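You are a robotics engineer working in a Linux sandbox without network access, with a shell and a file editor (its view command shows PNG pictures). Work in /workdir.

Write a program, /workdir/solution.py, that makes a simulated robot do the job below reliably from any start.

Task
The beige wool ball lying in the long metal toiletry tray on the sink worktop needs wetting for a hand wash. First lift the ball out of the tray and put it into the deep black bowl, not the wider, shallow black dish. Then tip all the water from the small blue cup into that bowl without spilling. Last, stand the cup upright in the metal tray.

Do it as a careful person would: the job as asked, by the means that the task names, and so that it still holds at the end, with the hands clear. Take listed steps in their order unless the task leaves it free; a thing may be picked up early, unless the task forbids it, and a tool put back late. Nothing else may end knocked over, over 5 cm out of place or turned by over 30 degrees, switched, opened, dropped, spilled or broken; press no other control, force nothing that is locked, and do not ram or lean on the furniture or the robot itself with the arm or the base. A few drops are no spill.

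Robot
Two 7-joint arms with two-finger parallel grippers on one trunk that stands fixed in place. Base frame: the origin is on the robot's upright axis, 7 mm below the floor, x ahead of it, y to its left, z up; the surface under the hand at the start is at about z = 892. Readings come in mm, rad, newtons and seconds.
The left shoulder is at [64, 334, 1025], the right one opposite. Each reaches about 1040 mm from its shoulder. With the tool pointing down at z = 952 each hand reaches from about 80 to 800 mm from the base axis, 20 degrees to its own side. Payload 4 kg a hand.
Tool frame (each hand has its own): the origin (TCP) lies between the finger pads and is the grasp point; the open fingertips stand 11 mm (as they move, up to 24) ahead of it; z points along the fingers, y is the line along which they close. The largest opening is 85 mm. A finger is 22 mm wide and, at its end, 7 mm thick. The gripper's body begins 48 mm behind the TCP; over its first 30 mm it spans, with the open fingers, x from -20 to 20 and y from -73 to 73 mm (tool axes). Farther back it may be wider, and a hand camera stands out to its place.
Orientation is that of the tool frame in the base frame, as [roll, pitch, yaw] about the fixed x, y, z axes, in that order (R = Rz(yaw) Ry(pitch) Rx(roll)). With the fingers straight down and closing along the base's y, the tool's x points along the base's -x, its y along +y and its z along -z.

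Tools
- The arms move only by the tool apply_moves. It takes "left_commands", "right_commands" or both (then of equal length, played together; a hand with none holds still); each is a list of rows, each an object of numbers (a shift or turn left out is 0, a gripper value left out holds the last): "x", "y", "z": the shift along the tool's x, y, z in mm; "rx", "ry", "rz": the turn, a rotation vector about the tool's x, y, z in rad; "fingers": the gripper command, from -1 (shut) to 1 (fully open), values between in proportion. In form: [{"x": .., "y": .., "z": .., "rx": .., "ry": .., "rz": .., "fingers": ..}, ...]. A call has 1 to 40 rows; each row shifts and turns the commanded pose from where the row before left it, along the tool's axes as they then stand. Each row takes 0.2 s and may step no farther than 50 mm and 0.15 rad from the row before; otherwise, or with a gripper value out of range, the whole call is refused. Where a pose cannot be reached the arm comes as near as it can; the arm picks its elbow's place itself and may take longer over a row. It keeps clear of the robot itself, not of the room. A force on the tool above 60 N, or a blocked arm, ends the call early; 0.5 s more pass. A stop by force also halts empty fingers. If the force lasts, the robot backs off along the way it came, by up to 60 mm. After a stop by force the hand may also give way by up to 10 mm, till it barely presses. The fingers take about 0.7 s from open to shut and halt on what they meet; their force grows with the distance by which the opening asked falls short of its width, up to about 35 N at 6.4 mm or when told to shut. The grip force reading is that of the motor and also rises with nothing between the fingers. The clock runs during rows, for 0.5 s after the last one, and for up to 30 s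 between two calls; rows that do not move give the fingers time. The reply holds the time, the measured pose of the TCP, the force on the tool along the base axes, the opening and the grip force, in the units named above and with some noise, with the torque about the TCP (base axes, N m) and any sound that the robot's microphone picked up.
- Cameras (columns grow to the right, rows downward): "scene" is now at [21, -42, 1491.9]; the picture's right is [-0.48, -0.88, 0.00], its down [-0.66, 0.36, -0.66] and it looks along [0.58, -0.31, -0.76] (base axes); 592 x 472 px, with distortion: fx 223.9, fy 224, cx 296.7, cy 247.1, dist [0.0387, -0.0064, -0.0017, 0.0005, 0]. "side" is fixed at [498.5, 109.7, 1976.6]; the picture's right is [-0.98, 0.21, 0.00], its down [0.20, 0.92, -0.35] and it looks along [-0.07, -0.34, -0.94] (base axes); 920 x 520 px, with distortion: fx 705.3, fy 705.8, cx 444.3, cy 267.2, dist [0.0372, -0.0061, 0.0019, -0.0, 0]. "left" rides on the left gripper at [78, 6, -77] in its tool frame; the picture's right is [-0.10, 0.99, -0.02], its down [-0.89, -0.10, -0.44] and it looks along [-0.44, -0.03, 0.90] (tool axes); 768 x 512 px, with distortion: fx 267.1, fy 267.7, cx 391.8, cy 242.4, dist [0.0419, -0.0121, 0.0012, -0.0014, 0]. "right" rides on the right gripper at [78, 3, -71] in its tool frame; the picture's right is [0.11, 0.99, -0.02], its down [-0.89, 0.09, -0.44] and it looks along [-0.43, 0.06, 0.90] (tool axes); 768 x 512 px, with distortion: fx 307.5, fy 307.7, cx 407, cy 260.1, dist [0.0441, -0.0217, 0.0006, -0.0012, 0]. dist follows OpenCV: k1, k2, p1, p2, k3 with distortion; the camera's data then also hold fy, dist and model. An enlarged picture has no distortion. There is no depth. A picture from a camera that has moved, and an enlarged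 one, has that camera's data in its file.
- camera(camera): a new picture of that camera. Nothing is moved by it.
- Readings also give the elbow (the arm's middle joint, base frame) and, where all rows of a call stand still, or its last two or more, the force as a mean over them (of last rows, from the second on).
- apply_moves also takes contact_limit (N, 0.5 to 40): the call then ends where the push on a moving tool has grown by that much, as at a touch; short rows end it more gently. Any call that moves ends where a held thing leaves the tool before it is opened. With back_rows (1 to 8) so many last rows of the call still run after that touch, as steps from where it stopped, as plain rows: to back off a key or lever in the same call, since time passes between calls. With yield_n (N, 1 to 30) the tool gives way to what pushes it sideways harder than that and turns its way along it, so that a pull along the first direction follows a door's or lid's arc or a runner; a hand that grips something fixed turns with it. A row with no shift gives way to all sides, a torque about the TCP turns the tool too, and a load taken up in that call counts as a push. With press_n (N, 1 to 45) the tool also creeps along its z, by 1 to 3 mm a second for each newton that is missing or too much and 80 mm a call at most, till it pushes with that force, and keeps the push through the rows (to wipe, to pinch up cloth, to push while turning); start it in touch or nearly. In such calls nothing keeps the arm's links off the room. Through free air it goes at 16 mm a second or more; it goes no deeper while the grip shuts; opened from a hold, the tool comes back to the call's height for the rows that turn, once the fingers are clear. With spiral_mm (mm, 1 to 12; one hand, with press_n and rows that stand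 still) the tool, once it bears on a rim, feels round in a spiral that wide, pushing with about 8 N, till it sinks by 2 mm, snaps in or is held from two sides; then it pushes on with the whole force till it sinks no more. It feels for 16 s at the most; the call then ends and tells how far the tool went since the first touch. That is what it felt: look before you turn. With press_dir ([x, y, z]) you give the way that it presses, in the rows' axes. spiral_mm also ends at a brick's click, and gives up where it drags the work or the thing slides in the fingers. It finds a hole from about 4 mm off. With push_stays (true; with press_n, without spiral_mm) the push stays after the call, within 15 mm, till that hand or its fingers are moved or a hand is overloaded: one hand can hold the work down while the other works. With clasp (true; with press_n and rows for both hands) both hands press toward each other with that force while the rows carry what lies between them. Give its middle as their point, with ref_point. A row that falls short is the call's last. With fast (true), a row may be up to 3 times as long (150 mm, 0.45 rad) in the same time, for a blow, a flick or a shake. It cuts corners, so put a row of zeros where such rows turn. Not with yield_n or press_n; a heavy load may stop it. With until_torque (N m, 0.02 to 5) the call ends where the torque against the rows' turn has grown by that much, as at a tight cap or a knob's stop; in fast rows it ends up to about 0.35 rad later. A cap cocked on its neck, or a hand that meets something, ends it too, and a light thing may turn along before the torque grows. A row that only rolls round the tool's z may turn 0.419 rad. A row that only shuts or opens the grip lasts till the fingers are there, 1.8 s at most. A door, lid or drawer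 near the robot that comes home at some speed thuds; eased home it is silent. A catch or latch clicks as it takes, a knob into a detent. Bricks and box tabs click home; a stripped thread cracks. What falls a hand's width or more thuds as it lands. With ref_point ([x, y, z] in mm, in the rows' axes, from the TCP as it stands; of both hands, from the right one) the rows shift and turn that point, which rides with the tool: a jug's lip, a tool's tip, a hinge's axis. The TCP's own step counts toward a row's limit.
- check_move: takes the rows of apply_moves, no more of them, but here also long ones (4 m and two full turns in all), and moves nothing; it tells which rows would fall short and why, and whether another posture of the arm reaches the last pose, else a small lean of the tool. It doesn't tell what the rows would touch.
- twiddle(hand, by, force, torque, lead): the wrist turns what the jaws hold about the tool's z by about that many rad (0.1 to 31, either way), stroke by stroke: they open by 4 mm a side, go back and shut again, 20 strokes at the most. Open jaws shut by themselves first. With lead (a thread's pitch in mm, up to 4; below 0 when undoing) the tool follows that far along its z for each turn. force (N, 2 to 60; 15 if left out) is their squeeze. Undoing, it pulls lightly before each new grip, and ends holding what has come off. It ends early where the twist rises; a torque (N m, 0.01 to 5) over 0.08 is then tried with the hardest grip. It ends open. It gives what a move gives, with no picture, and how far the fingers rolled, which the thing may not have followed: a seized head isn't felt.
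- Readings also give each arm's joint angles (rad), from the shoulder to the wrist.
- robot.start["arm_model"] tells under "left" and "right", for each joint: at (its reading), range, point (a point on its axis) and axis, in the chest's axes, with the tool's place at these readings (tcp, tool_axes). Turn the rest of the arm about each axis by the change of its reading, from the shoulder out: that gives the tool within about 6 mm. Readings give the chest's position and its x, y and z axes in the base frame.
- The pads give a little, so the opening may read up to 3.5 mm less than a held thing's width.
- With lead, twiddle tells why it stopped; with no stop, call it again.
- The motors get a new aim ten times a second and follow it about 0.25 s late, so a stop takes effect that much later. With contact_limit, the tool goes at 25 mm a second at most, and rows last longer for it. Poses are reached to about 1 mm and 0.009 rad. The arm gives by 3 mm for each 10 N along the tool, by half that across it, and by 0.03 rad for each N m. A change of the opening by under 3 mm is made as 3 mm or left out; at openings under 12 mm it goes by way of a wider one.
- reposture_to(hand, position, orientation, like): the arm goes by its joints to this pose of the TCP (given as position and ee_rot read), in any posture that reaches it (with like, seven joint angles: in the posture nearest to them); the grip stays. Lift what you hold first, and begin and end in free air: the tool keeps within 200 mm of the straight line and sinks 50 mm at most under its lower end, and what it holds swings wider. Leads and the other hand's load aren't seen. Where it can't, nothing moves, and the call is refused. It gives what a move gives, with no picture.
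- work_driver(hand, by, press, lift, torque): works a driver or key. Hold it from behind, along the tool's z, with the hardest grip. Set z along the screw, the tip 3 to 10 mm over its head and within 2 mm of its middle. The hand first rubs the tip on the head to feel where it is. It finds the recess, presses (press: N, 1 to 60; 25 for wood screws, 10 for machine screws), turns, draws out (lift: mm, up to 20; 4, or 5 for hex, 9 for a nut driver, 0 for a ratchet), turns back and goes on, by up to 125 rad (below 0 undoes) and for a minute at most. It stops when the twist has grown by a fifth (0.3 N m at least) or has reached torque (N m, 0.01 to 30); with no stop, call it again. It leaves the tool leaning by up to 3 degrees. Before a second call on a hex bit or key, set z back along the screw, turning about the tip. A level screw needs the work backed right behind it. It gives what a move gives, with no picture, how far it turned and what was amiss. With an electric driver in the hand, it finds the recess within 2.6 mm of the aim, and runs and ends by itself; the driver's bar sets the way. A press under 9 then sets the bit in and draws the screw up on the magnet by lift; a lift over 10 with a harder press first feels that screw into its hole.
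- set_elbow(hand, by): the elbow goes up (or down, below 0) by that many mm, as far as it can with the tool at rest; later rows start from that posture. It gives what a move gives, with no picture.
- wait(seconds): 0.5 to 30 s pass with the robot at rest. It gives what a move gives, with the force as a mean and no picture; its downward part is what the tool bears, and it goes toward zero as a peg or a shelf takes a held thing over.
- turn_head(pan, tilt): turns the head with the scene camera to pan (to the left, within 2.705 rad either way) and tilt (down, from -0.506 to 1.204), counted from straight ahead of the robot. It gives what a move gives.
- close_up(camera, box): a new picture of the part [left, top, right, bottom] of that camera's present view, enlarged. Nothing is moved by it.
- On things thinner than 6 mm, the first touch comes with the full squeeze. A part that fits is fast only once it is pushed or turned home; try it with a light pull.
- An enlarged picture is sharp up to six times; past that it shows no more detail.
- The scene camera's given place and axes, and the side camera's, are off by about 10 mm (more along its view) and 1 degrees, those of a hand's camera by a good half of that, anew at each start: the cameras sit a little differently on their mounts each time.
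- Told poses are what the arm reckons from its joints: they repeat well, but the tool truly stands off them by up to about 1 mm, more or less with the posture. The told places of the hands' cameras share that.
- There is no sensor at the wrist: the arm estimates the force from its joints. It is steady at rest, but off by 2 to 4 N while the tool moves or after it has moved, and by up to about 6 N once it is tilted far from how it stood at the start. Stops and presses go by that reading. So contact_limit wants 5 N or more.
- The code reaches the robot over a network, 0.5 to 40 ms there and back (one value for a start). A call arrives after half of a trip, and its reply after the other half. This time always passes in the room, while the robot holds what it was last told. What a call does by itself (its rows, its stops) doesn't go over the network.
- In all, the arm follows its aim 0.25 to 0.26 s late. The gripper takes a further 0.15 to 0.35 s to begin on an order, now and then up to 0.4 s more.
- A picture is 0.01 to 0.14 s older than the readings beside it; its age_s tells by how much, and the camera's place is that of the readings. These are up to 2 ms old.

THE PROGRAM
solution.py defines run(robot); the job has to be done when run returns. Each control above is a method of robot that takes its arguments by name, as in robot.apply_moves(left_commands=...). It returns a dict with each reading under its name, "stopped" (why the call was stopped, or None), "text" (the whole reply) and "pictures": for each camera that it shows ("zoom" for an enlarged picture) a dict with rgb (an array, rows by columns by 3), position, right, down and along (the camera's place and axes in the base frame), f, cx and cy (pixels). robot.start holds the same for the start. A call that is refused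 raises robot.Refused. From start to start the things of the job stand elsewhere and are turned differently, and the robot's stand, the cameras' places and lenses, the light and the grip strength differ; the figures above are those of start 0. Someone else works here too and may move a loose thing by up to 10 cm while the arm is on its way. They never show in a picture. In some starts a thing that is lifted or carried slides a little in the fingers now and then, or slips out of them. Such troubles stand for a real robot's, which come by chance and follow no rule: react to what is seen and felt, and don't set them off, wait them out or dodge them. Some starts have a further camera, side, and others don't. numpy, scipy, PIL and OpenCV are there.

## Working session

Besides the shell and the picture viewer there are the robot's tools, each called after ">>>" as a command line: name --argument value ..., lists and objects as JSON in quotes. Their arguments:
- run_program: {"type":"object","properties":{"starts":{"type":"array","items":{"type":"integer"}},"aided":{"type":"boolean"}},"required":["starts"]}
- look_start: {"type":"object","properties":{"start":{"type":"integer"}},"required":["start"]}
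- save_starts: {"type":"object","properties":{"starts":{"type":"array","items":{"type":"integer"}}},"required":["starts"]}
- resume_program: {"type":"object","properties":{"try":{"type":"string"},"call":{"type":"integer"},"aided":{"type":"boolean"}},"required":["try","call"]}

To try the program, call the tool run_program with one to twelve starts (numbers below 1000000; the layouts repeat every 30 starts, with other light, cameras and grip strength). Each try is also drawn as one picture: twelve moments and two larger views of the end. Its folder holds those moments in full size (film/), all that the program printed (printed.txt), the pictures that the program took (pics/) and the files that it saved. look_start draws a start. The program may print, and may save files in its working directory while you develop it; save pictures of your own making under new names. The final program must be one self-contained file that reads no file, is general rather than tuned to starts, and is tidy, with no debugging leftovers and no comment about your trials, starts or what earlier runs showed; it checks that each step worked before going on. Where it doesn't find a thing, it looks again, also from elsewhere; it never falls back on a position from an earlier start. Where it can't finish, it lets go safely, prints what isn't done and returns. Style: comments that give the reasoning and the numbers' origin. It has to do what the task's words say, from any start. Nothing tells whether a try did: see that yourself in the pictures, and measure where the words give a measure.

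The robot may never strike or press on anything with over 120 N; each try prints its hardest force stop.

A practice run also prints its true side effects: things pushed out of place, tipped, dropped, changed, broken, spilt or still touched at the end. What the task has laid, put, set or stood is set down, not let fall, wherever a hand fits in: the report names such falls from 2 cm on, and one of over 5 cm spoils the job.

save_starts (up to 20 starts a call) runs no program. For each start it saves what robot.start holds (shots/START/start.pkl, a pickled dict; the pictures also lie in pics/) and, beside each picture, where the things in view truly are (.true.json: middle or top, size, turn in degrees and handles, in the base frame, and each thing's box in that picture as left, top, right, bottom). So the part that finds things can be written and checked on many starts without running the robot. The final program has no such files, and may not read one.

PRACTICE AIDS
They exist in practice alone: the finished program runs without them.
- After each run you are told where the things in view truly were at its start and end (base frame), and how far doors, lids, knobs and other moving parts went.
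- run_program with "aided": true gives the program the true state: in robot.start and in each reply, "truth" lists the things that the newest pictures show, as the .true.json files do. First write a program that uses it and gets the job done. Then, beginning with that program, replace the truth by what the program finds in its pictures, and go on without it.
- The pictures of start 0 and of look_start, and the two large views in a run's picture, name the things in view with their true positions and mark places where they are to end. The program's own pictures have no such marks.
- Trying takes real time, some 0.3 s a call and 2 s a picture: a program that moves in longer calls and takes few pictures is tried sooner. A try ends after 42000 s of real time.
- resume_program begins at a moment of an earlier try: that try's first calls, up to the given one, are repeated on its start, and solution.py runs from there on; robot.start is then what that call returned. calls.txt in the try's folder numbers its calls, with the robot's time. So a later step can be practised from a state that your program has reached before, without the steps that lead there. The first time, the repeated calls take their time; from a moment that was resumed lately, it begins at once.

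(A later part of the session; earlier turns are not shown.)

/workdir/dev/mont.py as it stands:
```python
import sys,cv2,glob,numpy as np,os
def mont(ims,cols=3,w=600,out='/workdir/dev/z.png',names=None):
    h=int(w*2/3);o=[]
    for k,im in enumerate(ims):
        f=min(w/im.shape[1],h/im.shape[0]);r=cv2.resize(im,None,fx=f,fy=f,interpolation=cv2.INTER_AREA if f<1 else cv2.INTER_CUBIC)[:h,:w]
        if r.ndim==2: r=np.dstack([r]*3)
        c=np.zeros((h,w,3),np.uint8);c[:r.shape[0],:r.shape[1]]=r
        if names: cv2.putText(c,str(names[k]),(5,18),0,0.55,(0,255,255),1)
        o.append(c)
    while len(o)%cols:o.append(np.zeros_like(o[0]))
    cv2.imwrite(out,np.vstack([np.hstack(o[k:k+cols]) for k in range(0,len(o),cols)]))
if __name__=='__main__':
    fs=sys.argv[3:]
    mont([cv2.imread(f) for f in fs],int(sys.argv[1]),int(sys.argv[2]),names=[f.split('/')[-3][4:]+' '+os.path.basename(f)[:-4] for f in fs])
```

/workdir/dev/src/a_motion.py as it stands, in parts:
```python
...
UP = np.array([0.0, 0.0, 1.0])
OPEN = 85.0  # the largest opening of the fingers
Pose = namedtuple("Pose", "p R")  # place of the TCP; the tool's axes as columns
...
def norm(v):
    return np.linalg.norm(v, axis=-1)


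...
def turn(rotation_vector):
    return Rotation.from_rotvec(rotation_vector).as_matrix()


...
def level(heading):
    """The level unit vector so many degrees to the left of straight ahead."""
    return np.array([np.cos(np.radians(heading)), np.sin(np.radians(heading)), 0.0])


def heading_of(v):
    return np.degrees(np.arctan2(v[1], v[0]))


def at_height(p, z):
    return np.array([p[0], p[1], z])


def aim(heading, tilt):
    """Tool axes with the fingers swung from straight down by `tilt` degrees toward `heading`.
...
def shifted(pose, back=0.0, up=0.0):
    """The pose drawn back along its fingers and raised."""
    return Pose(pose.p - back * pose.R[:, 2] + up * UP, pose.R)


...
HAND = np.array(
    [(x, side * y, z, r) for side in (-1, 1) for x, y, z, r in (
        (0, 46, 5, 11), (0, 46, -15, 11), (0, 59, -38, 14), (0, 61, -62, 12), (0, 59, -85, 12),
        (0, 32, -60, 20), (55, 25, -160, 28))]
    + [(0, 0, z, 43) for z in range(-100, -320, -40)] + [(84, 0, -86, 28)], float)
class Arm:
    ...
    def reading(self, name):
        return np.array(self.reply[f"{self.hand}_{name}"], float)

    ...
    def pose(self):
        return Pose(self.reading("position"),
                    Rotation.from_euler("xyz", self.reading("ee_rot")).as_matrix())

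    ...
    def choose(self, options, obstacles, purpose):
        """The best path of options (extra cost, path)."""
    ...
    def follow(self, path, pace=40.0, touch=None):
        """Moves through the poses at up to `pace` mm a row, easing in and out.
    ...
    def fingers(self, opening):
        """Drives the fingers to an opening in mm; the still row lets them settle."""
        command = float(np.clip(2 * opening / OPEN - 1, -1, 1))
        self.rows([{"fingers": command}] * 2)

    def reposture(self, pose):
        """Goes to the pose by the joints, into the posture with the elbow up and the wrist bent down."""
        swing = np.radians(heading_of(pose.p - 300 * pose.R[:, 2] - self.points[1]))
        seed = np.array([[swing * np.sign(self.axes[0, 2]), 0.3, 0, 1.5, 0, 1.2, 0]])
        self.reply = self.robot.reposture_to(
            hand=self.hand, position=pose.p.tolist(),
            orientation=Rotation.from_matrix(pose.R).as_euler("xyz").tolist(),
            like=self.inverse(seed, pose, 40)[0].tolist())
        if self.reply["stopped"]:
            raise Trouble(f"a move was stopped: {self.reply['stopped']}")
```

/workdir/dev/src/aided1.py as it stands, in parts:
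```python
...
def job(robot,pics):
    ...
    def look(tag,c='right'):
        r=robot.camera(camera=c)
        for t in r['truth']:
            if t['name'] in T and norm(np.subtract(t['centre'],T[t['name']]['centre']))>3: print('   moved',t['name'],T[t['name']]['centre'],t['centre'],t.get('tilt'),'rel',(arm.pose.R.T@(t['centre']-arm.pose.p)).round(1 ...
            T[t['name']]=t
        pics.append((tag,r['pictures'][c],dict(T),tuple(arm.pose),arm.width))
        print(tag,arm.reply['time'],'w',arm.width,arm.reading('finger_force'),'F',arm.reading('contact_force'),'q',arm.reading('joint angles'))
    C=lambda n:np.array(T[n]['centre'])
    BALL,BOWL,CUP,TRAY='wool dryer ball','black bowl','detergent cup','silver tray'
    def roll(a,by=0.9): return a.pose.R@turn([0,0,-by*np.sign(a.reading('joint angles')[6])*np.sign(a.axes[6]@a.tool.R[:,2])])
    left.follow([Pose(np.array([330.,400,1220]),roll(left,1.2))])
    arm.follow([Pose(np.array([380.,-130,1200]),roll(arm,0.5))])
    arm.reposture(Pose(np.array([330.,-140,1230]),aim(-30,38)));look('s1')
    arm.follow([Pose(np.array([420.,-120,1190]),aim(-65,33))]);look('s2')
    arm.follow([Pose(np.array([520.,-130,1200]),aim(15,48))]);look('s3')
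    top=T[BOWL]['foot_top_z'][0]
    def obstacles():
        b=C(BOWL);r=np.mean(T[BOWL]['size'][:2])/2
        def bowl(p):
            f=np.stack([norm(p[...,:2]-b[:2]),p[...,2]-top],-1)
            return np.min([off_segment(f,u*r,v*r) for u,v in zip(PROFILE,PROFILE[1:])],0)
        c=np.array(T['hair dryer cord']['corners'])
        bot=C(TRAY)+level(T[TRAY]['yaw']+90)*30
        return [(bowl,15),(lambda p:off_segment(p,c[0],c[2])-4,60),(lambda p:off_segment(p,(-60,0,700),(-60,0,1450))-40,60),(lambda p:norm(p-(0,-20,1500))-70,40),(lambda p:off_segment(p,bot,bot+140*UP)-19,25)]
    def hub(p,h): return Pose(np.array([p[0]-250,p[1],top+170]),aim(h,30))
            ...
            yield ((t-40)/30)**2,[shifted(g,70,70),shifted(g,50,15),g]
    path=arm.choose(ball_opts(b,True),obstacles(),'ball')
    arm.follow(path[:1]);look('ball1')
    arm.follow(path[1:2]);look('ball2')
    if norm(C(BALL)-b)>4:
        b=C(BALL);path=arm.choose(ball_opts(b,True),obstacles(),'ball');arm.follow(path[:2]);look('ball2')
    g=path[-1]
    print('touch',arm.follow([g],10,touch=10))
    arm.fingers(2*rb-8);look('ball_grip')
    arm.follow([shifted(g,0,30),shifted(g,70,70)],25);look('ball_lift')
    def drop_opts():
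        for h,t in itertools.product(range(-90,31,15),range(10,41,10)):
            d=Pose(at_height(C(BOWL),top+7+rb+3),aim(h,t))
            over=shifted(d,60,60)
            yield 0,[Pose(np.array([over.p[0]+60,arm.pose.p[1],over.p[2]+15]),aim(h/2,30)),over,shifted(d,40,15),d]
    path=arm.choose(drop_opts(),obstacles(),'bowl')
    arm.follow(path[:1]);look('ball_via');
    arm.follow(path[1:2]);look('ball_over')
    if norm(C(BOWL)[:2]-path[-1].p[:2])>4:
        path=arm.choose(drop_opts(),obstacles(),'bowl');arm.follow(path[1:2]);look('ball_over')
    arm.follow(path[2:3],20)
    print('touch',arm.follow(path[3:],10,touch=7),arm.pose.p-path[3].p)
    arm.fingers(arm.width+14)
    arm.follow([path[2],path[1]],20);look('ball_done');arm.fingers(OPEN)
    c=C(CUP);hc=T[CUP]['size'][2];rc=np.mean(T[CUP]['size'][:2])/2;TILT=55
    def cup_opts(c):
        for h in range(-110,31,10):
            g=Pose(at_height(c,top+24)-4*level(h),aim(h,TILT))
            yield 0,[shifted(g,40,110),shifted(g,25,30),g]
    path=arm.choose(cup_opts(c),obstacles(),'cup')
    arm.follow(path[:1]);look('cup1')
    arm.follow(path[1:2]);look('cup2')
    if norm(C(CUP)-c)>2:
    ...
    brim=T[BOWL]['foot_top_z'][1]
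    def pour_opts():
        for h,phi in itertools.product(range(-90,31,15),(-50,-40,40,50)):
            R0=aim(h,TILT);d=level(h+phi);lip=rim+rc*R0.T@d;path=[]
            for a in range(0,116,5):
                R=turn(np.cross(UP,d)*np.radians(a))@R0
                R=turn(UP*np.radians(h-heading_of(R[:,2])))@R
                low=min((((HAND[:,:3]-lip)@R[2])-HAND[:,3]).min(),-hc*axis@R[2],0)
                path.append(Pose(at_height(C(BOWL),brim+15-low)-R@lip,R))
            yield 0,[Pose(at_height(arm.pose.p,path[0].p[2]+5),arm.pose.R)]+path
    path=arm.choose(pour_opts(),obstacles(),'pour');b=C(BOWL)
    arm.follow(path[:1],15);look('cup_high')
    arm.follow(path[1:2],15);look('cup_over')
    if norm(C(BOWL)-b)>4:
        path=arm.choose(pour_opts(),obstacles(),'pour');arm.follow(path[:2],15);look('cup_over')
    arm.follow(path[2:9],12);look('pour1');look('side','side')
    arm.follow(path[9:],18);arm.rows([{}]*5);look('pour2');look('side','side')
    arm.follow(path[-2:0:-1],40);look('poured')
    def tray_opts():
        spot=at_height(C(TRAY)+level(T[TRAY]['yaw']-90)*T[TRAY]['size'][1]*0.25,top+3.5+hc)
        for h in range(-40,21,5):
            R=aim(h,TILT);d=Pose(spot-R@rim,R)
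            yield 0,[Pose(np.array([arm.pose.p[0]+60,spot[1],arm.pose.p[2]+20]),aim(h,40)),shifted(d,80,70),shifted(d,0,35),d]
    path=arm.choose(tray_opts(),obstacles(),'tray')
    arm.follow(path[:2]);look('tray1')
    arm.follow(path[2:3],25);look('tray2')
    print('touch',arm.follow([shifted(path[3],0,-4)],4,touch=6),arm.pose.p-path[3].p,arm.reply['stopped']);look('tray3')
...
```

>>> run_program --starts '[1]' --aided true

```text
start 1: the program crashed; ended at 79 s after 44 calls; force stops 0; side effects: detergent cup tipped; detergent cup is still touched; something was spilt; picture: runs/004_start1/film.png
truly, at the start (base frame, mm): wool dryer ball middle [813.0, -235.0, 907.0], turned 124.0 degrees; black bowl middle [443.0, -380.0, 912.0], turned -114.0 degrees; detergent cup middle [291.0, -191.0, 886.0], turned -20.0 degrees; silver tray middle [804.0, -325.0, 879.0], turned 178.0 degrees; hair dryer cord middle [338.0, -379.0, 895.0]; hair dryer stand middle [660.0, -394.0, 1144.0], turned 177.0 degrees; hair dryer middle [672.0, -385.0, 1435.0], turned 159.0 degrees; faucet spout middle [797.0, 109.0, 969.0], turned to 0.0 degrees (shut -40.0, open 40.0); washing machine power button middle [599.0, -732.0, 1009.0], slid to -0.0 (shut 0.0, open 4.0)
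truly, at the end (base frame, mm): wool dryer ball middle [444.0, -379.0, 908.0], turned 55.0 degrees; black bowl middle [443.0, -380.0, 912.0], turned -114.0 degrees; detergent cup middle [446.0, -376.0, 1024.0], turned -159.0 degrees; silver tray middle [804.0, -325.0, 879.0], turned 178.0 degrees; hair dryer cord middle [338.0, -379.0, 895.0]; hair dryer stand middle [660.0, -394.0, 1144.0], turned 177.0 degrees; hair drawer middle [435.0, -319.0, 745.0], slid to 0.0 (shut 0.0, open 357.0); hair oil bottle middle [795.0, -353.0, 940.0], turned -112.0 degrees; hand cream tube middle [807.0, -411.0, 963.0], turned -127.0 degrees; washing machine power button middle [599.0, -732.0, 1009.0], slid to -0.0 (shut 0.0, open 4.0)
truly, parts that move: faucet spout turns from -40 (shut) to 40 (open) degrees: 0 at the start, 0 to 0 on the way, 0 at the end; washing machine power button slides from 0 (shut) to 4 (open) mm: -0 at the start, -0 to -0 on the way, -0 at the end; cold tap turns from 0 (shut) to 120 (open) degrees: 0 at the start, 0 to 0 on the way, 0 at the end; hot tap turns from 0 (shut) to 120 (open) degrees: 0 at the start, 0 to 0 on the way, 0 at the end; hair drawer slides from 0 (shut) to 357 (open) mm: 0 at the start, 0 to 0 on the way, 0 at the end
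.38  1.04  1.75  0.18  0.98 -1.23]
   moved wool dryer ball [503.0, -222.0, 1033.0] [443.0, -344.0, 1017.0] 1 rel [-0.3 -0.   3.5]
ball_over 36.4 w 59.2 1.5 F [-0.4  0.  -1.8] q [ 1.24  0.63  1.26  1.75  0.11  1.21 -1.64]
touch False [0.8 2.3 1.9]
   moved wool dryer ball [443.0, -344.0, 1017.0] [444.0, -379.0, 908.0] 0 rel [-43.5  -0.9 107.9]
ball_done 45.6 w 73.6 0.0 F [-0.2  1.2 -1.8] q [ 1.25  0.64  1.26  1.76  0.11  1.2  -1.66]
  plan cup: #0 of 2/15 cost 2.8 head -110 tilt 55 room [ 52.  38.  60.  91. 277.] play 0.14 miss 0.0 travel 1.5
cup1 49.4 w 85.1 0.0 F [ 1.2 -0.7  0.4] q [ 1.51  0.94  1.25  1.46 -0.07  1.9  -2.07]
cup2 51.1 w 85.1 0.0 F [-0.5  0.8  0.9] q [ 1.5   1.05  1.19  1.6  -0.19  1.72 -2.12]
touch False
cup_grip 55.8 w 68.5 33.3 F [0.8 0.3 3.1] q [ 1.5   1.1   1.15  1.7  -0.24  1.59 -2.12]
   moved detergent cup [292.0, -191.0, 886.0] [291.0, -190.0, 917.0] 0 rel [-5.2 -0.4  7.5]
cup_lift 57.7 w 68.5 33.7 F [-1.1  0.4 -2.5] q [ 1.52  1.06  1.2   1.69 -0.2   1.64 -2.1 ]
  plan pour: #0 of 2/36 cost 13.8 head -90 tilt 76 room [ 24.   4.  50. 130. 241.] play 0.00 miss 0.1 travel 3.6
   moved detergent cup [291.0, -190.0, 917.0] [291.0, -190.0, 988.0] 0 rel [-5.1 -0.2  8. ]
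cup_high 60.1 w 68.5 33.0 F [-1.2  0.2 -3.7] q [ 1.54  0.95  1.26  1.62 -0.09  1.76 -2.08]
   moved detergent cup [291.0, -190.0, 988.0] [470.0, -358.0, 982.0] 0 rel [-4.9 -0.5  8.3]
cup_over 64.7 w 68.5 33.2 F [-1.6  1.4 -1.4] q [ 1.2   0.89  1.23  1.73  0.15  1.15 -1.74]
   moved detergent cup [470.0, -358.0, 982.0] [479.0, -374.0, 1000.0] 35 rel [-4.9  0.1  7.9]
pour1 70.5 w 68.5 33.5 F [-1.9  0.7 -1.7] q [ 1.16  0.8   1.43  1.72 -0.12  1.15 -2.13]
side 70.5 w 68.5 33.5 F [-1.9  0.7 -1.7] q [ 1.16  0.8   1.43  1.72 -0.12  1.15 -2.13]
Traceback (most recent call last):
  File "solution.py", line 242, in run
    try: job(robot,pics)
         ~~~^^^^^^^^^^^^
  File "solution.py", line 332, in job
    arm.follow(path[9:],18);arm.rows([{}]*5);look('pour2');look('side','side')
    ~~~~~~~~~~^^^^^^^^^^^^^
  File "solution.py", line 216, in follow
    raise Trouble(f"a move was stopped: {stopped}")
<run_path>.Trouble: a move was stopped: stopped in row 35 (right hand): the arm was blocked (forearm on something outside); the commanded pose is now the measured one
```

```bash
cd /workdir/dev; head -16 ../runs/004_start1/printed.txt; python3 mont.py 4 480 $(ls ../runs/004_start1/pics/*.png | tail -15) ../runs/004_start1/film/11*
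```

```text
s1 13.4 w 85.1 0.0 F [-0.9 -0.1 -1.7] q [ 1.48 -0.03  0.26  1.51  0.67  1.75 -1.66]
s2 15.7 w 85.1 0.0 F [-0.8  1.1  0.7] q [ 1.17  0.38  0.46  1.11  0.4   1.84 -1.77]
s3 19.3 w 85.1 0.0 F [-1.   1.  -0.6] q [ 1.11 -0.12  0.5   1.79  0.48  0.69 -0.58]
  plan ball: #18 of 56/56 cost 0.3 head -20 tilt 40 room [205. 184. 222. 150.  46.] play 0.75 miss 0.0 travel 1.7
ball1 22.1 w 85.1 0.0 F [-0.9  1.3 -1.1] q [ 0.67  0.7   0.66  1.24 -0.05  0.71 -0.57]
ball2 23.7 w 85.1 0.1 F [-1.3  1.3 -0.2] q [ 0.64  0.79  0.64  1.31 -0.07  0.56 -0.6 ]
touch False
ball_grip 28.6 w 59.5 2.1 F [0.  0.8 1.7] q [ 0.57  0.9   0.59  1.26 -0.1   0.49 -0.59]
   moved wool dryer ball [814.0, -234.0, 907.0] [773.0, -221.0, 1030.0] 0 rel [0.2 0.3 3.1]
ball_lift 31.0 w 59.2 1.9 F [ 0.4 -0.5 -2.3] q [ 0.66  0.7   0.65  1.24 -0.04  0.71 -0.59]
  plan bowl: #3 of 3/36 cost 12.9 head -90 tilt 40 room [  2.  18. 129.  74.  83.] play 0.58 miss 0.0 travel 2.3
   moved wool dryer ball [773.0, -221.0, 1030.0] [503.0, -222.0, 1033.0] 10 rel [-0.8  0.4  3. ]
ball_via 33.8 w 59.2 1.4 F [ 1.1  0.5 -0.7] q [ 1.33  0.38  1.04  1.75  0.18  0.98 -1.23]
   moved wool dryer ball [503.0, -222.0, 1033.0] [443.0, -344.0, 1017.0] 1 rel [-0.3 -0.   3.5]
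ball_over 36.4 w 59.2 1.5 F [-0.4  0.  -1.8] q [ 1.24  0.63  1.26  1.75  0.11  1.21 -1.64]
touch False [0.8 2.3 1.9]
```

View /workdir/dev/z.png

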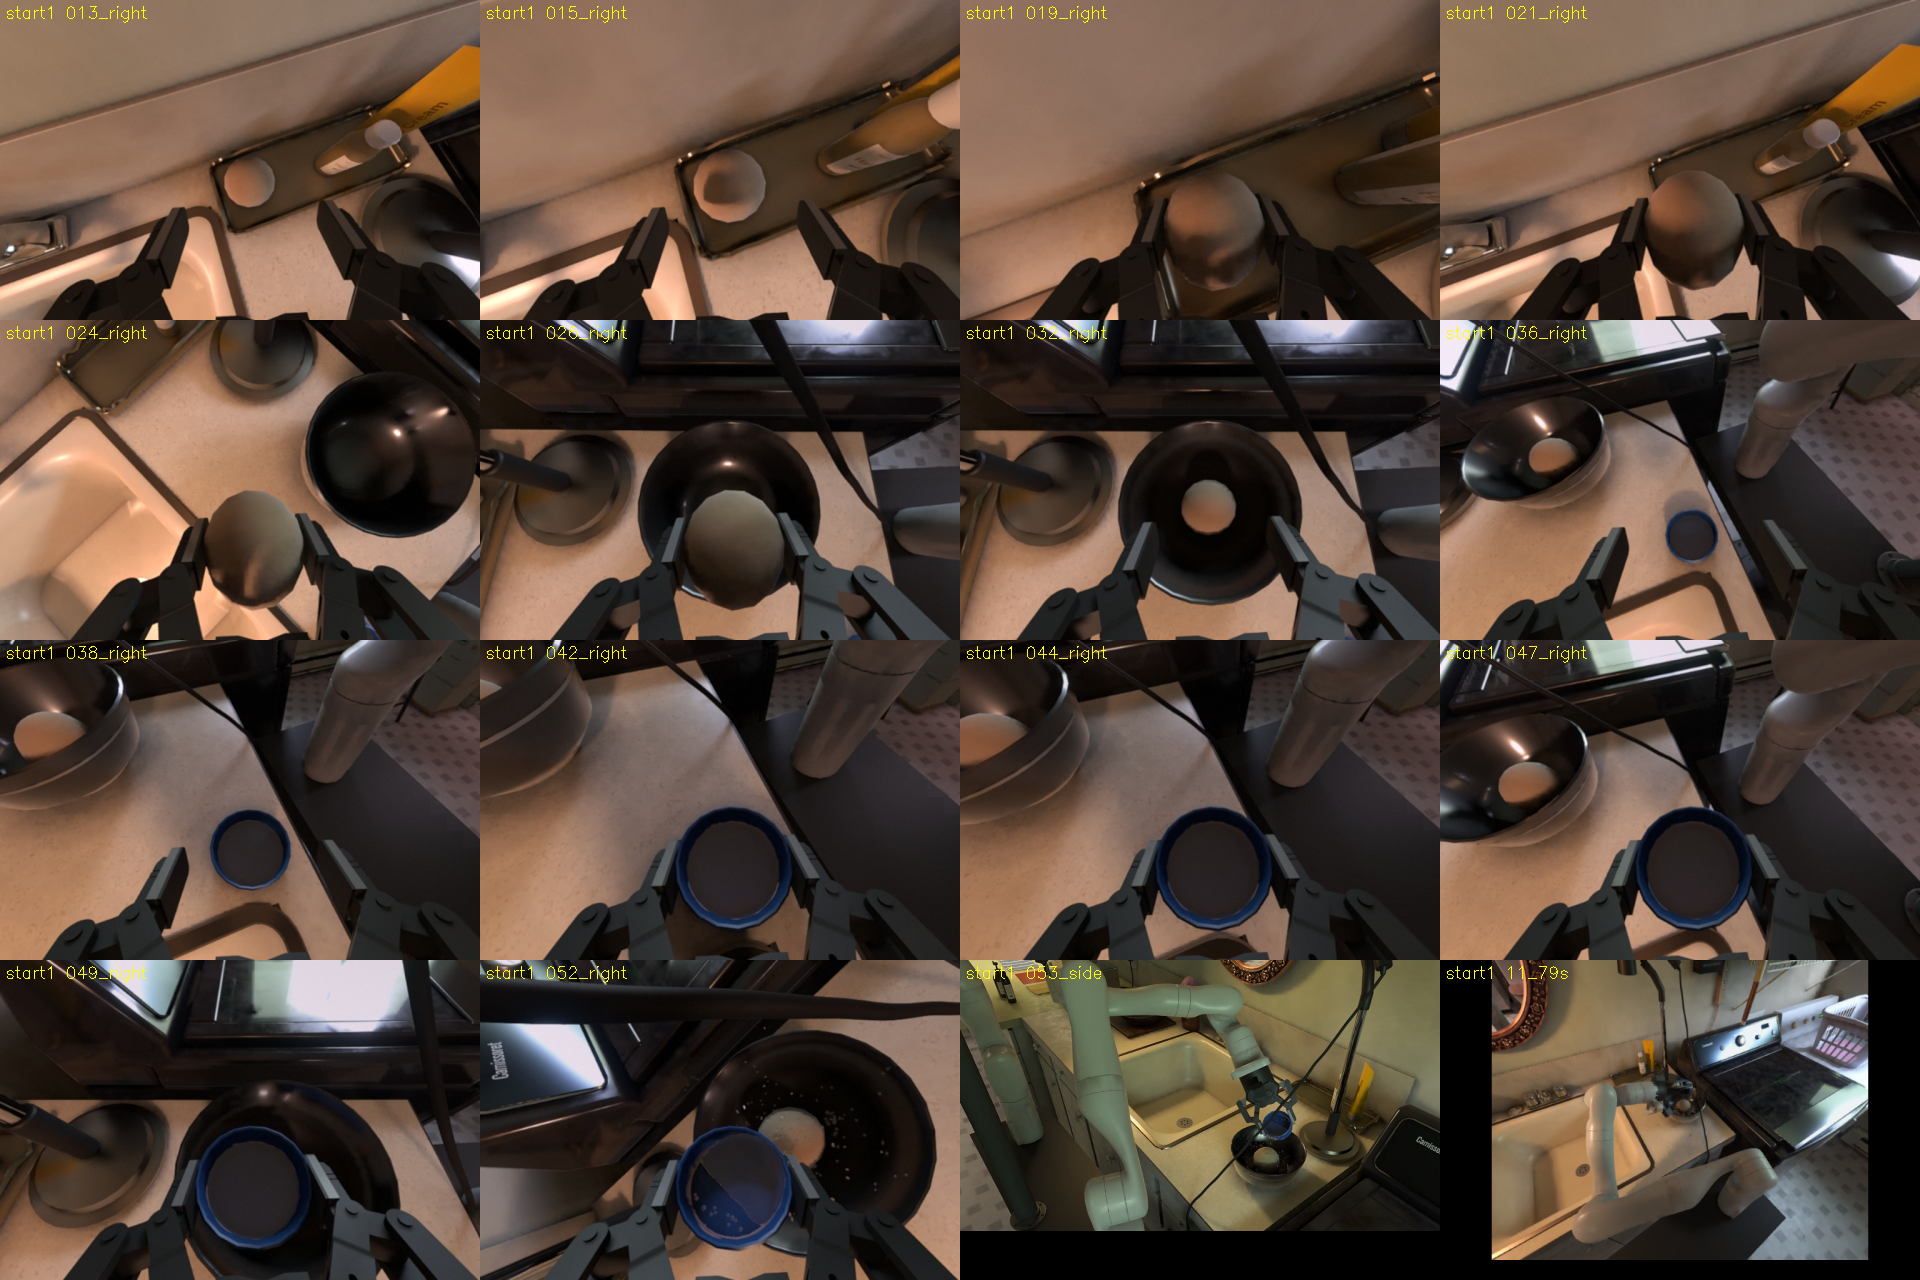

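```bash
cd /workdir/dev; ls ../runs/004_start1/film; python3 -c "
import cv2,numpy as np
a=cv2.imread('../runs/004_start1/pics/052_right.png')[90:490,280:768]
a=cv2.resize((255*(a/255.)**0.6).astype('uint8'),None,fx=2,fy=2,interpolation=cv2.INTER_CUBIC);cv2.imwrite('z.png',a)
print(cv2.imread('../runs/004_start1/film.png').shape)"
```

```text
00_0s.png
01_9s.png
02_16s.png
03_22s.png
04_29s.png
05_34s.png
06_47s.png
07_54s.png
08_60s.png
09_70s.png
10_79s.png
11_79s.png
(1000, 1280, 3)
```

View /workdir/dev/z.png

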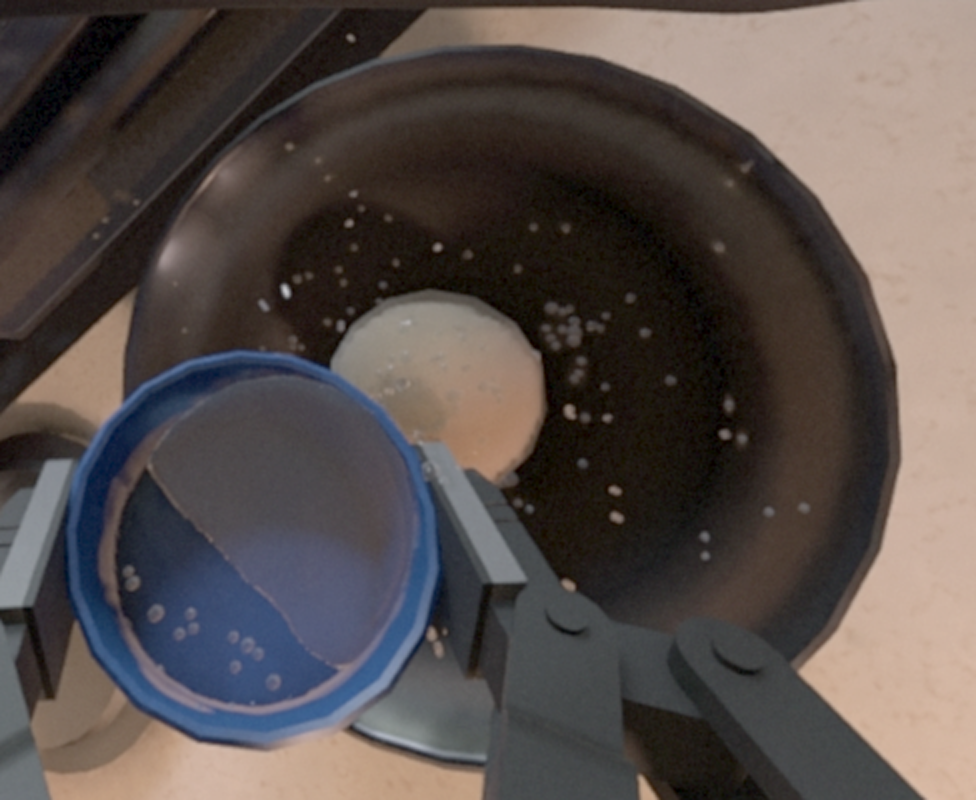

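View /workdir/runs/004_start1/film.png

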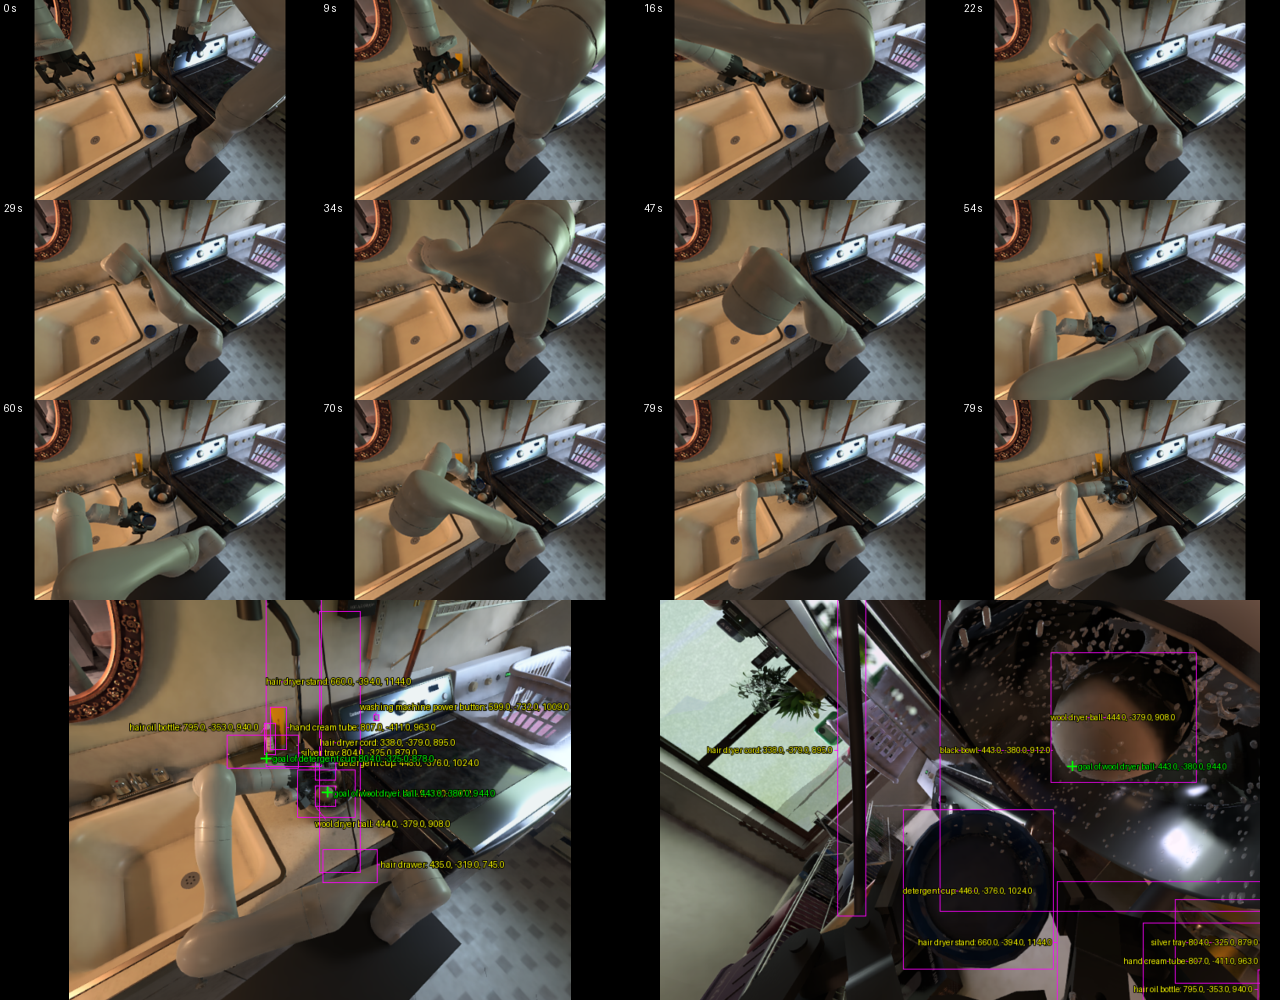

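```bash
cd /workdir/dev; python3 - <<'E'
s=open('src/a_motion.py').read()
s=s.replace('''    def reposture(self, pose):''','''    def raise_elbow(self):
        """Moves of the hand let the elbow drift sideways; this puts it back on top."""
        self.reply = self.robot.set_elbow(hand=self.hand, by=300)

    def reposture(self, pose):''')
open('src/a_motion.py','w').write(s)
s=open('src/aided1.py').read()
s=s.replace("    top=T[BOWL]","    arm.raise_elbow();print(arm.reply['text'][:200],arm.reading('joint angles'))\n    top=T[BOWL]")
s=s.replace("return [(bowl,15),","return [(bowl,12),(lambda p:np.where(np.arange(p.shape[1])>16,p[...,2]-top,1e3),40),")
a=s.index("    def drop_opts");b=s.index("    c=C(CUP);hc")
s=s[:a]+'''    brim=T[BOWL]['foot_top_z'][1];RB=np.mean(T[BOWL]['size'][:2])/2
    def drop_opts():
        for h,t in itertools.product(range(-90,31,15),range(25,46,10)):
            d=Pose(at_height(C(BOWL),top+4+rb+4)+22*level(h),aim(h,t))
            over=Pose(at_height(C(BOWL),brim+rb+18)-(RB-10)*level(h),d.R)
            yield ((h+60)/60)**2,[Pose(np.array([over.p[0]+60,arm.pose.p[1],over.p[2]+10]),aim(h/2,35)),over,Pose(at_height(C(BOWL),brim+10)-15*level(h),d.R),shifted(d,0,12),d]
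    path=arm.choose(drop_opts(),obstacles(),'bowl')
    arm.follow(path[:1]);look('ball_via');
    arm.follow(path[1:2]);look('ball_over')
    arm.follow(path[2:4],20)
    print('touch',arm.follow(path[4:],10,touch=7),arm.pose.p-path[4].p);look('ball_in')
    arm.fingers(2*rb+10)
    arm.follow(path[3:0:-1],20);look('ball_done');arm.fingers(OPEN)
    arm.follow(path[:1]);arm.raise_elbow();look('lane')
'''+s[b:]
s=s.replace("arm.fingers(2*rb-8)","arm.fingers(2*rb-18)")
a=s.index("    def pour_opts");b=s.index("    path=arm.choose(pour_opts(),obstacles(),'pour');b=")
s=s[:a]+'''    ring=np.array([level(a) for a in range(0,360,30)])*(rc-3)@g.R+rim
    body=np.vstack([HAND,np.c_[np.vstack([ring-3*axis,ring-(hc-3)*axis]),[3]*24]])
    def pour_opts():
        for h,phi,side in itertools.product(range(-90,31,15),(-25,25),(-40,0,40)):
            R0=aim(h,TILT);d=level(h+phi);lip=rim+rc*R0.T@d;path=[]
            spots=C(BOWL)-np.arange(20,70,2)[:,None]*level(h+side)
            free=np.minimum(norm((spots-C(BALL))[:,:2])-rb,RB-norm(spots-C(BOWL)))
            spot=spots[free.argmax()]
            for a in range(0,116,5):
                R=turn(np.cross(UP,d)*np.radians(a))@R0
                R=turn(UP*np.radians(h-heading_of(R[:,2])))@R
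                P=(body[:,:3]-lip)@R.T+at_height(spot,0)
                gap=np.abs(norm((P-C(BOWL))[:,:2])-RB)-body[:,3]-10
                z=max((brim+12-np.maximum(gap,0)-P[:,2]+body[:,3]).max(),brim)
                path.append(Pose(at_height(spot,z)-R@lip,R))
            yield (45-free.max())/5,[Pose(at_height(arm.pose.p,path[0].p[2]+5),arm.pose.R)]+path
'''+s[b:]
s=s.replace("arm.follow(path[2:9],12);look('pour1');look('side','side')\n    arm.follow(path[9:],18);","print([round(min(p.p[2]+ring@p.R[2])-brim) for p in path])\n    arm.follow(path[2:11],18);look('pour1')\n    arm.follow(path[11:],30);")
s=s.replace("look('poured')","look('poured')\n    arm.follow([shifted(path[1],60,40)]);look('poured2')")
open('src/aided1.py','w').write(s)
E
cat src/a_motion.py src/aided1.py > ../solution.py
```

```text
(no output)
```

>>> run_program --starts '[1]' --aided true

```text
start 1: the program ran to its end; ended at 104 s after 64 calls; force stops 0; side effects: something was spilt; picture: runs/005_start1/film.png
truly, at the start (base frame, mm): wool dryer ball middle [813.0, -235.0, 907.0], turned 124.0 degrees; black bowl middle [443.0, -380.0, 912.0], turned -114.0 degrees; detergent cup middle [291.0, -191.0, 886.0], turned -20.0 degrees; silver tray middle [804.0, -325.0, 879.0], turned 178.0 degrees; hair dryer cord middle [338.0, -379.0, 895.0]; hair dryer stand middle [660.0, -394.0, 1144.0], turned 177.0 degrees; hair dryer middle [672.0, -385.0, 1435.0], turned 159.0 degrees; faucet spout middle [797.0, 109.0, 969.0], turned to 0.0 degrees (shut -40.0, open 40.0); washing machine power button middle [599.0, -732.0, 1009.0], slid to -0.0 (shut 0.0, open 4.0)
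truly, at the end (base frame, mm): wool dryer ball middle [444.0, -399.0, 908.0], turned 55.0 degrees; black bowl middle [444.0, -385.0, 912.0], turned -114.0 degrees; detergent cup middle [808.0, -256.0, 890.0], turned 31.0 degrees; silver tray middle [804.0, -325.0, 879.0], turned 178.0 degrees; hair oil bottle middle [795.0, -353.0, 940.0], turned -112.0 degrees; hand cream tube middle [807.0, -411.0, 963.0], turned -127.0 degrees; hair dryer stand middle [660.0, -394.0, 1144.0], turned 177.0 degrees; cold tap middle [851.0, 52.0, 911.0], turned to 0.0 degrees (shut 0.0, open 120.0); faucet spout middle [797.0, 109.0, 969.0], turned to 0.0 degrees (shut -40.0, open 40.0); hot tap middle [858.0, 170.0, 911.0], turned to 0.0 degrees (shut 0.0, open 120.0); hair drawer middle [435.0, -319.0, 745.0], slid to 0.0 (shut 0.0, open 357.0)
truly, parts that move: faucet spout turns from -40 (shut) to 40 (open) degrees: 0 at the start, 0 to 0 on the way, 0 at the end; washing machine power button slides from 0 (shut) to 4 (open) mm: -0 at the start, -0 to -0 on the way, -0 at the end; cold tap turns from 0 (shut) to 120 (open) degrees: 0 at the start, 0 to 0 on the way, 0 at the end; hot tap turns from 0 (shut) to 120 (open) degrees: 0 at the start, 0 to 0 on the way, 0 at the end; hair drawer slides from 0 (shut) to 357 (open) mm: 0 at the start, 0 to 0 on the way, 0 at the end
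4]
   moved detergent cup [291.0, -191.0, 886.0] [291.0, -191.0, 915.0] 0 rel [-5.6  0.2  8.3]
cup_lift 62.8 w 65.6 19.8 F [-0.2 -0.5 -0.8] q [ 1.48  0.77  0.69  1.81  0.18  1.43 -2.43]
  plan pour: #3 of 6/54 cost 6.8 head -90 tilt 65 room [ 12.  59.  24.  66.  52. 225.] play 0.45 miss 0.0 travel 4.1
   moved detergent cup [291.0, -191.0, 915.0] [291.0, -191.0, 984.0] 0 rel [-5.9  0.   8.9]
cup_high 65.5 w 65.6 19.5 F [-0.2  0.9 -3.4] q [ 1.52  0.65  0.73  1.76  0.24  1.59 -2.4 ]
   moved detergent cup [291.0, -191.0, 984.0] [467.0, -312.0, 979.0] 0 rel [-5.8 -0.3  8.5]
cup_over 69.6 w 65.6 19.7 F [-2.1  0.8 -1. ] q [ 1.07  0.73  0.79  1.65  0.41  1.33 -2.09]
[47, 42, 41, 41, 40, 39, 37, 36, 34, 30, 24, 20, 19, 18, 17, 14, 9, 6, 3, 3, 3, 3, 3, 3, 3]
   moved detergent cup [467.0, -312.0, 979.0] [447.0, -331.0, 987.0] 45 rel [-5.6  0.1  9.1]
pour1 75.2 w 65.6 19.8 F [ 0.8 -0.1 -0.3] q [ 0.64  0.32  0.49  1.74  0.23  1.19 -0.87]
   moved detergent cup [447.0, -331.0, 987.0] [480.0, -342.0, 990.0] 115 rel [-4.9 -0.   8.8]
pour2 82.5 w 65.6 19.7 F [-0.4 -0.9 -0.2] q [0.73 0.73 0.25 1.62 0.76 1.53 0.31]
side 82.5 w 65.6 19.7 F [-0.4 -0.9 -0.2] q [0.73 0.73 0.25 1.62 0.76 1.53 0.31]
   moved detergent cup [480.0, -342.0, 990.0] [466.0, -312.0, 979.0] 1 rel [-5.1 -0.4  9.1]
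poured 89.1 w 65.6 18.5 F [-0.5  0.1  0. ] q [ 1.06  0.73  0.76  1.65  0.43  1.34 -2.11]
   moved detergent cup [466.0, -312.0, 979.0] [467.0, -263.0, 1055.0] 0 rel [-5.4 -0.4  8.6]
poured2 90.9 w 65.6 19.3 F [-0.7  0.8 -1.5] q [ 1.1   0.67  0.76  1.43  0.42  1.6  -2.01]
  plan tray: #0 of 11/13 cost 0.5 head -40 tilt 55 room [103. 104. 111. 165. 103.  39.] play 0.47 miss 0.0 travel 2.3
   moved detergent cup [467.0, -263.0, 1055.0] [757.0, -215.0, 1006.0] 4 rel [-2.9  0.5  9.3]
tray1 94.9 w 64.8 18.3 F [-1.3  0.6 -0.1] q [ 0.83  0.81  0.62  1.28  0.6   0.8  -1.51]
   moved detergent cup [757.0, -215.0, 1006.0] [808.0, -258.0, 926.0] 4 rel [-2.9 -0.2  9.7]
tray2 97.1 w 64.8 17.7 F [-2.1  0.1 -0.7] q [ 0.71  0.98  0.62  1.24  0.59  0.64 -1.55]
touch True [0.35 0.32 0.7 ] stopped in row 13 (right hand): the force on the tool changed by as much as was asked; the commanded pose now lies on the row's line, as far along as the tool got
   moved detergent cup [808.0, -258.0, 926.0] [808.0, -257.0, 892.0] 4 rel [-2.5  0.3  9. ]
tray3 100.3 w 64.8 18.1 F [ 0.  -0.1  1.2] q [ 0.72  1.04  0.64  1.25  0.58  0.6  -1.61]
end 104.2 w 84.8 0.0 F [-2.1  1.  -2.5] q [ 0.83  0.82  0.64  1.27  0.58  0.8  -1.5 ]
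```

```bash
cd /workdir/dev; head -32 ../runs/005_start1/printed.txt | cut -c1-170; python3 mont.py 4 480 $(ls ../runs/005_start1/pics/*.png | tail -18 | sed '3,7d' | head -12)
```

```text
s1 13.3 w 85.1 0.0 F [-0.6 -0.1 -1.2] q [ 1.54 -0.03  0.32  1.51  0.67  1.75 -1.65]
s2 15.7 w 85.1 0.0 F [-0.2  1.2  0.7] q [ 1.21  0.38  0.52  1.12  0.38  1.83 -1.76]
s3 19.3 w 85.1 0.0 F [-0.7  0.7 -0.9] q [ 1.24 -0.13  0.62  1.79  0.51  0.7  -0.59]
time: 20.1
left_position: [329.6, 399.8, 1219.8]
left_ee_rot: [-3.14, -0.002, -1.944]
left_contact_force: [1.4, -0.2, -0.7]
left_wrist_torque: [0.03, 0.12, 0.15]
left_width: 85.1
left_finger_force: 0. [ 1.24 -0.13  0.62  1.79  0.51  0.7  -0.6 ]
  plan ball: #19 of 56/56 cost 0.4 head -20 tilt 45 room [194. 104. 186. 209. 137.  46.] play 0.74 miss 0.0 travel 1.7
ball1 23.7 w 85.1 0.0 F [-0.6 -0.2 -1. ] q [ 0.74  0.69  0.71  1.37  0.04  0.55 -0.69]
ball2 26.0 w 85.1 0.1 F [-0.1 -0.2 -0.9] q [ 0.71  0.79  0.68  1.41  0.02  0.41 -0.71]
touch False
ball_grip 30.7 w 51.2 6.8 F [-1.5  0.9  2.3] q [ 0.63  0.9   0.64  1.35 -0.01  0.35 -0.71]
   moved wool dryer ball [816.0, -235.0, 907.0] [769.0, -219.0, 1023.0] 0 rel [-0.6  0.   4.5]
ball_lift 33.1 w 50.4 5.6 F [-0.1 -0.5 -1.8] q [ 0.74  0.69  0.7   1.36  0.05  0.56 -0.69]
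  plan bowl: #2 of 5/27 cost 8.5 head -90 tilt 45 room [  7. 104.  13.  96.  58.  86.] play 0.56 miss 0.0 travel 2.5
   moved wool dryer ball [769.0, -219.0, 1023.0] [504.0, -220.0, 1010.0] 11 rel [-0.9  0.6  5.1]
ball_via 35.7 w 50.4 5.6 F [ 0.1 -0.5  0. ] q [ 1.44  0.47  1.16  1.82  0.16  0.87 -1.26]
   moved wool dryer ball [504.0, -220.0, 1010.0] [443.0, -305.0, 1000.0] 0 rel [-0.8  0.6  5.9]
ball_over 38.3 w 50.4 5.4 F [-1.  -0.9 -1. ] q [ 1.32  0.8   1.3   1.7   0.03  1.26 -1.67]
touch True [ 1.8  3.9 14.8]
   moved wool dryer ball [443.0, -305.0, 1000.0] [445.0, -401.0, 922.0] 3 rel [-1.1 -0.1  5.5]
   moved black bowl [443.0, -380.0, 912.0] [444.0, -385.0, 912.0] 0 rel [-19.6   0.9   2.2]
ball_in 42.0 w 49.9 5.8 F [-1.  -0.3 -2.4] q [ 1.11  0.8   1.23  1.96 -0.    0.85 -1.59]
   moved wool dryer ball [445.0, -401.0, 922.0] [444.0, -399.0, 908.0] 0 rel [  2.2   0.1 137.2]
ball_done 46.3 w 76.0 0.0 F [-1.4  0.  -1.3] q [ 1.31  0.79  1.29  1.7   0.03  1.26 -1.67]
lane 51.8 w 85.1 0.0 F [ 0.2  0.5 -2.2] q [ 1.13  0.34  0.65  1.81  0.48  0.95 -1.58]
  plan cup: #2 of 9/15 cost 0.4 head -90 tilt 55 room [ 64. 104. 145.  62.  50. 293.] play 0.30 miss 0.0 travel 1.8
cup1 54.7 w 85.1 0.0 F [ 1.4 -0.7 -2.1] q [ 1.53  0.64  0.72  1.61  0.25  1.74 -2.37]
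cup2 56.4 w 85.1 0.1 F [-1.2  1.7 -0.5] q [ 1.49  0.77  0.68  1.74  0.17  1.51 -2.42]
```

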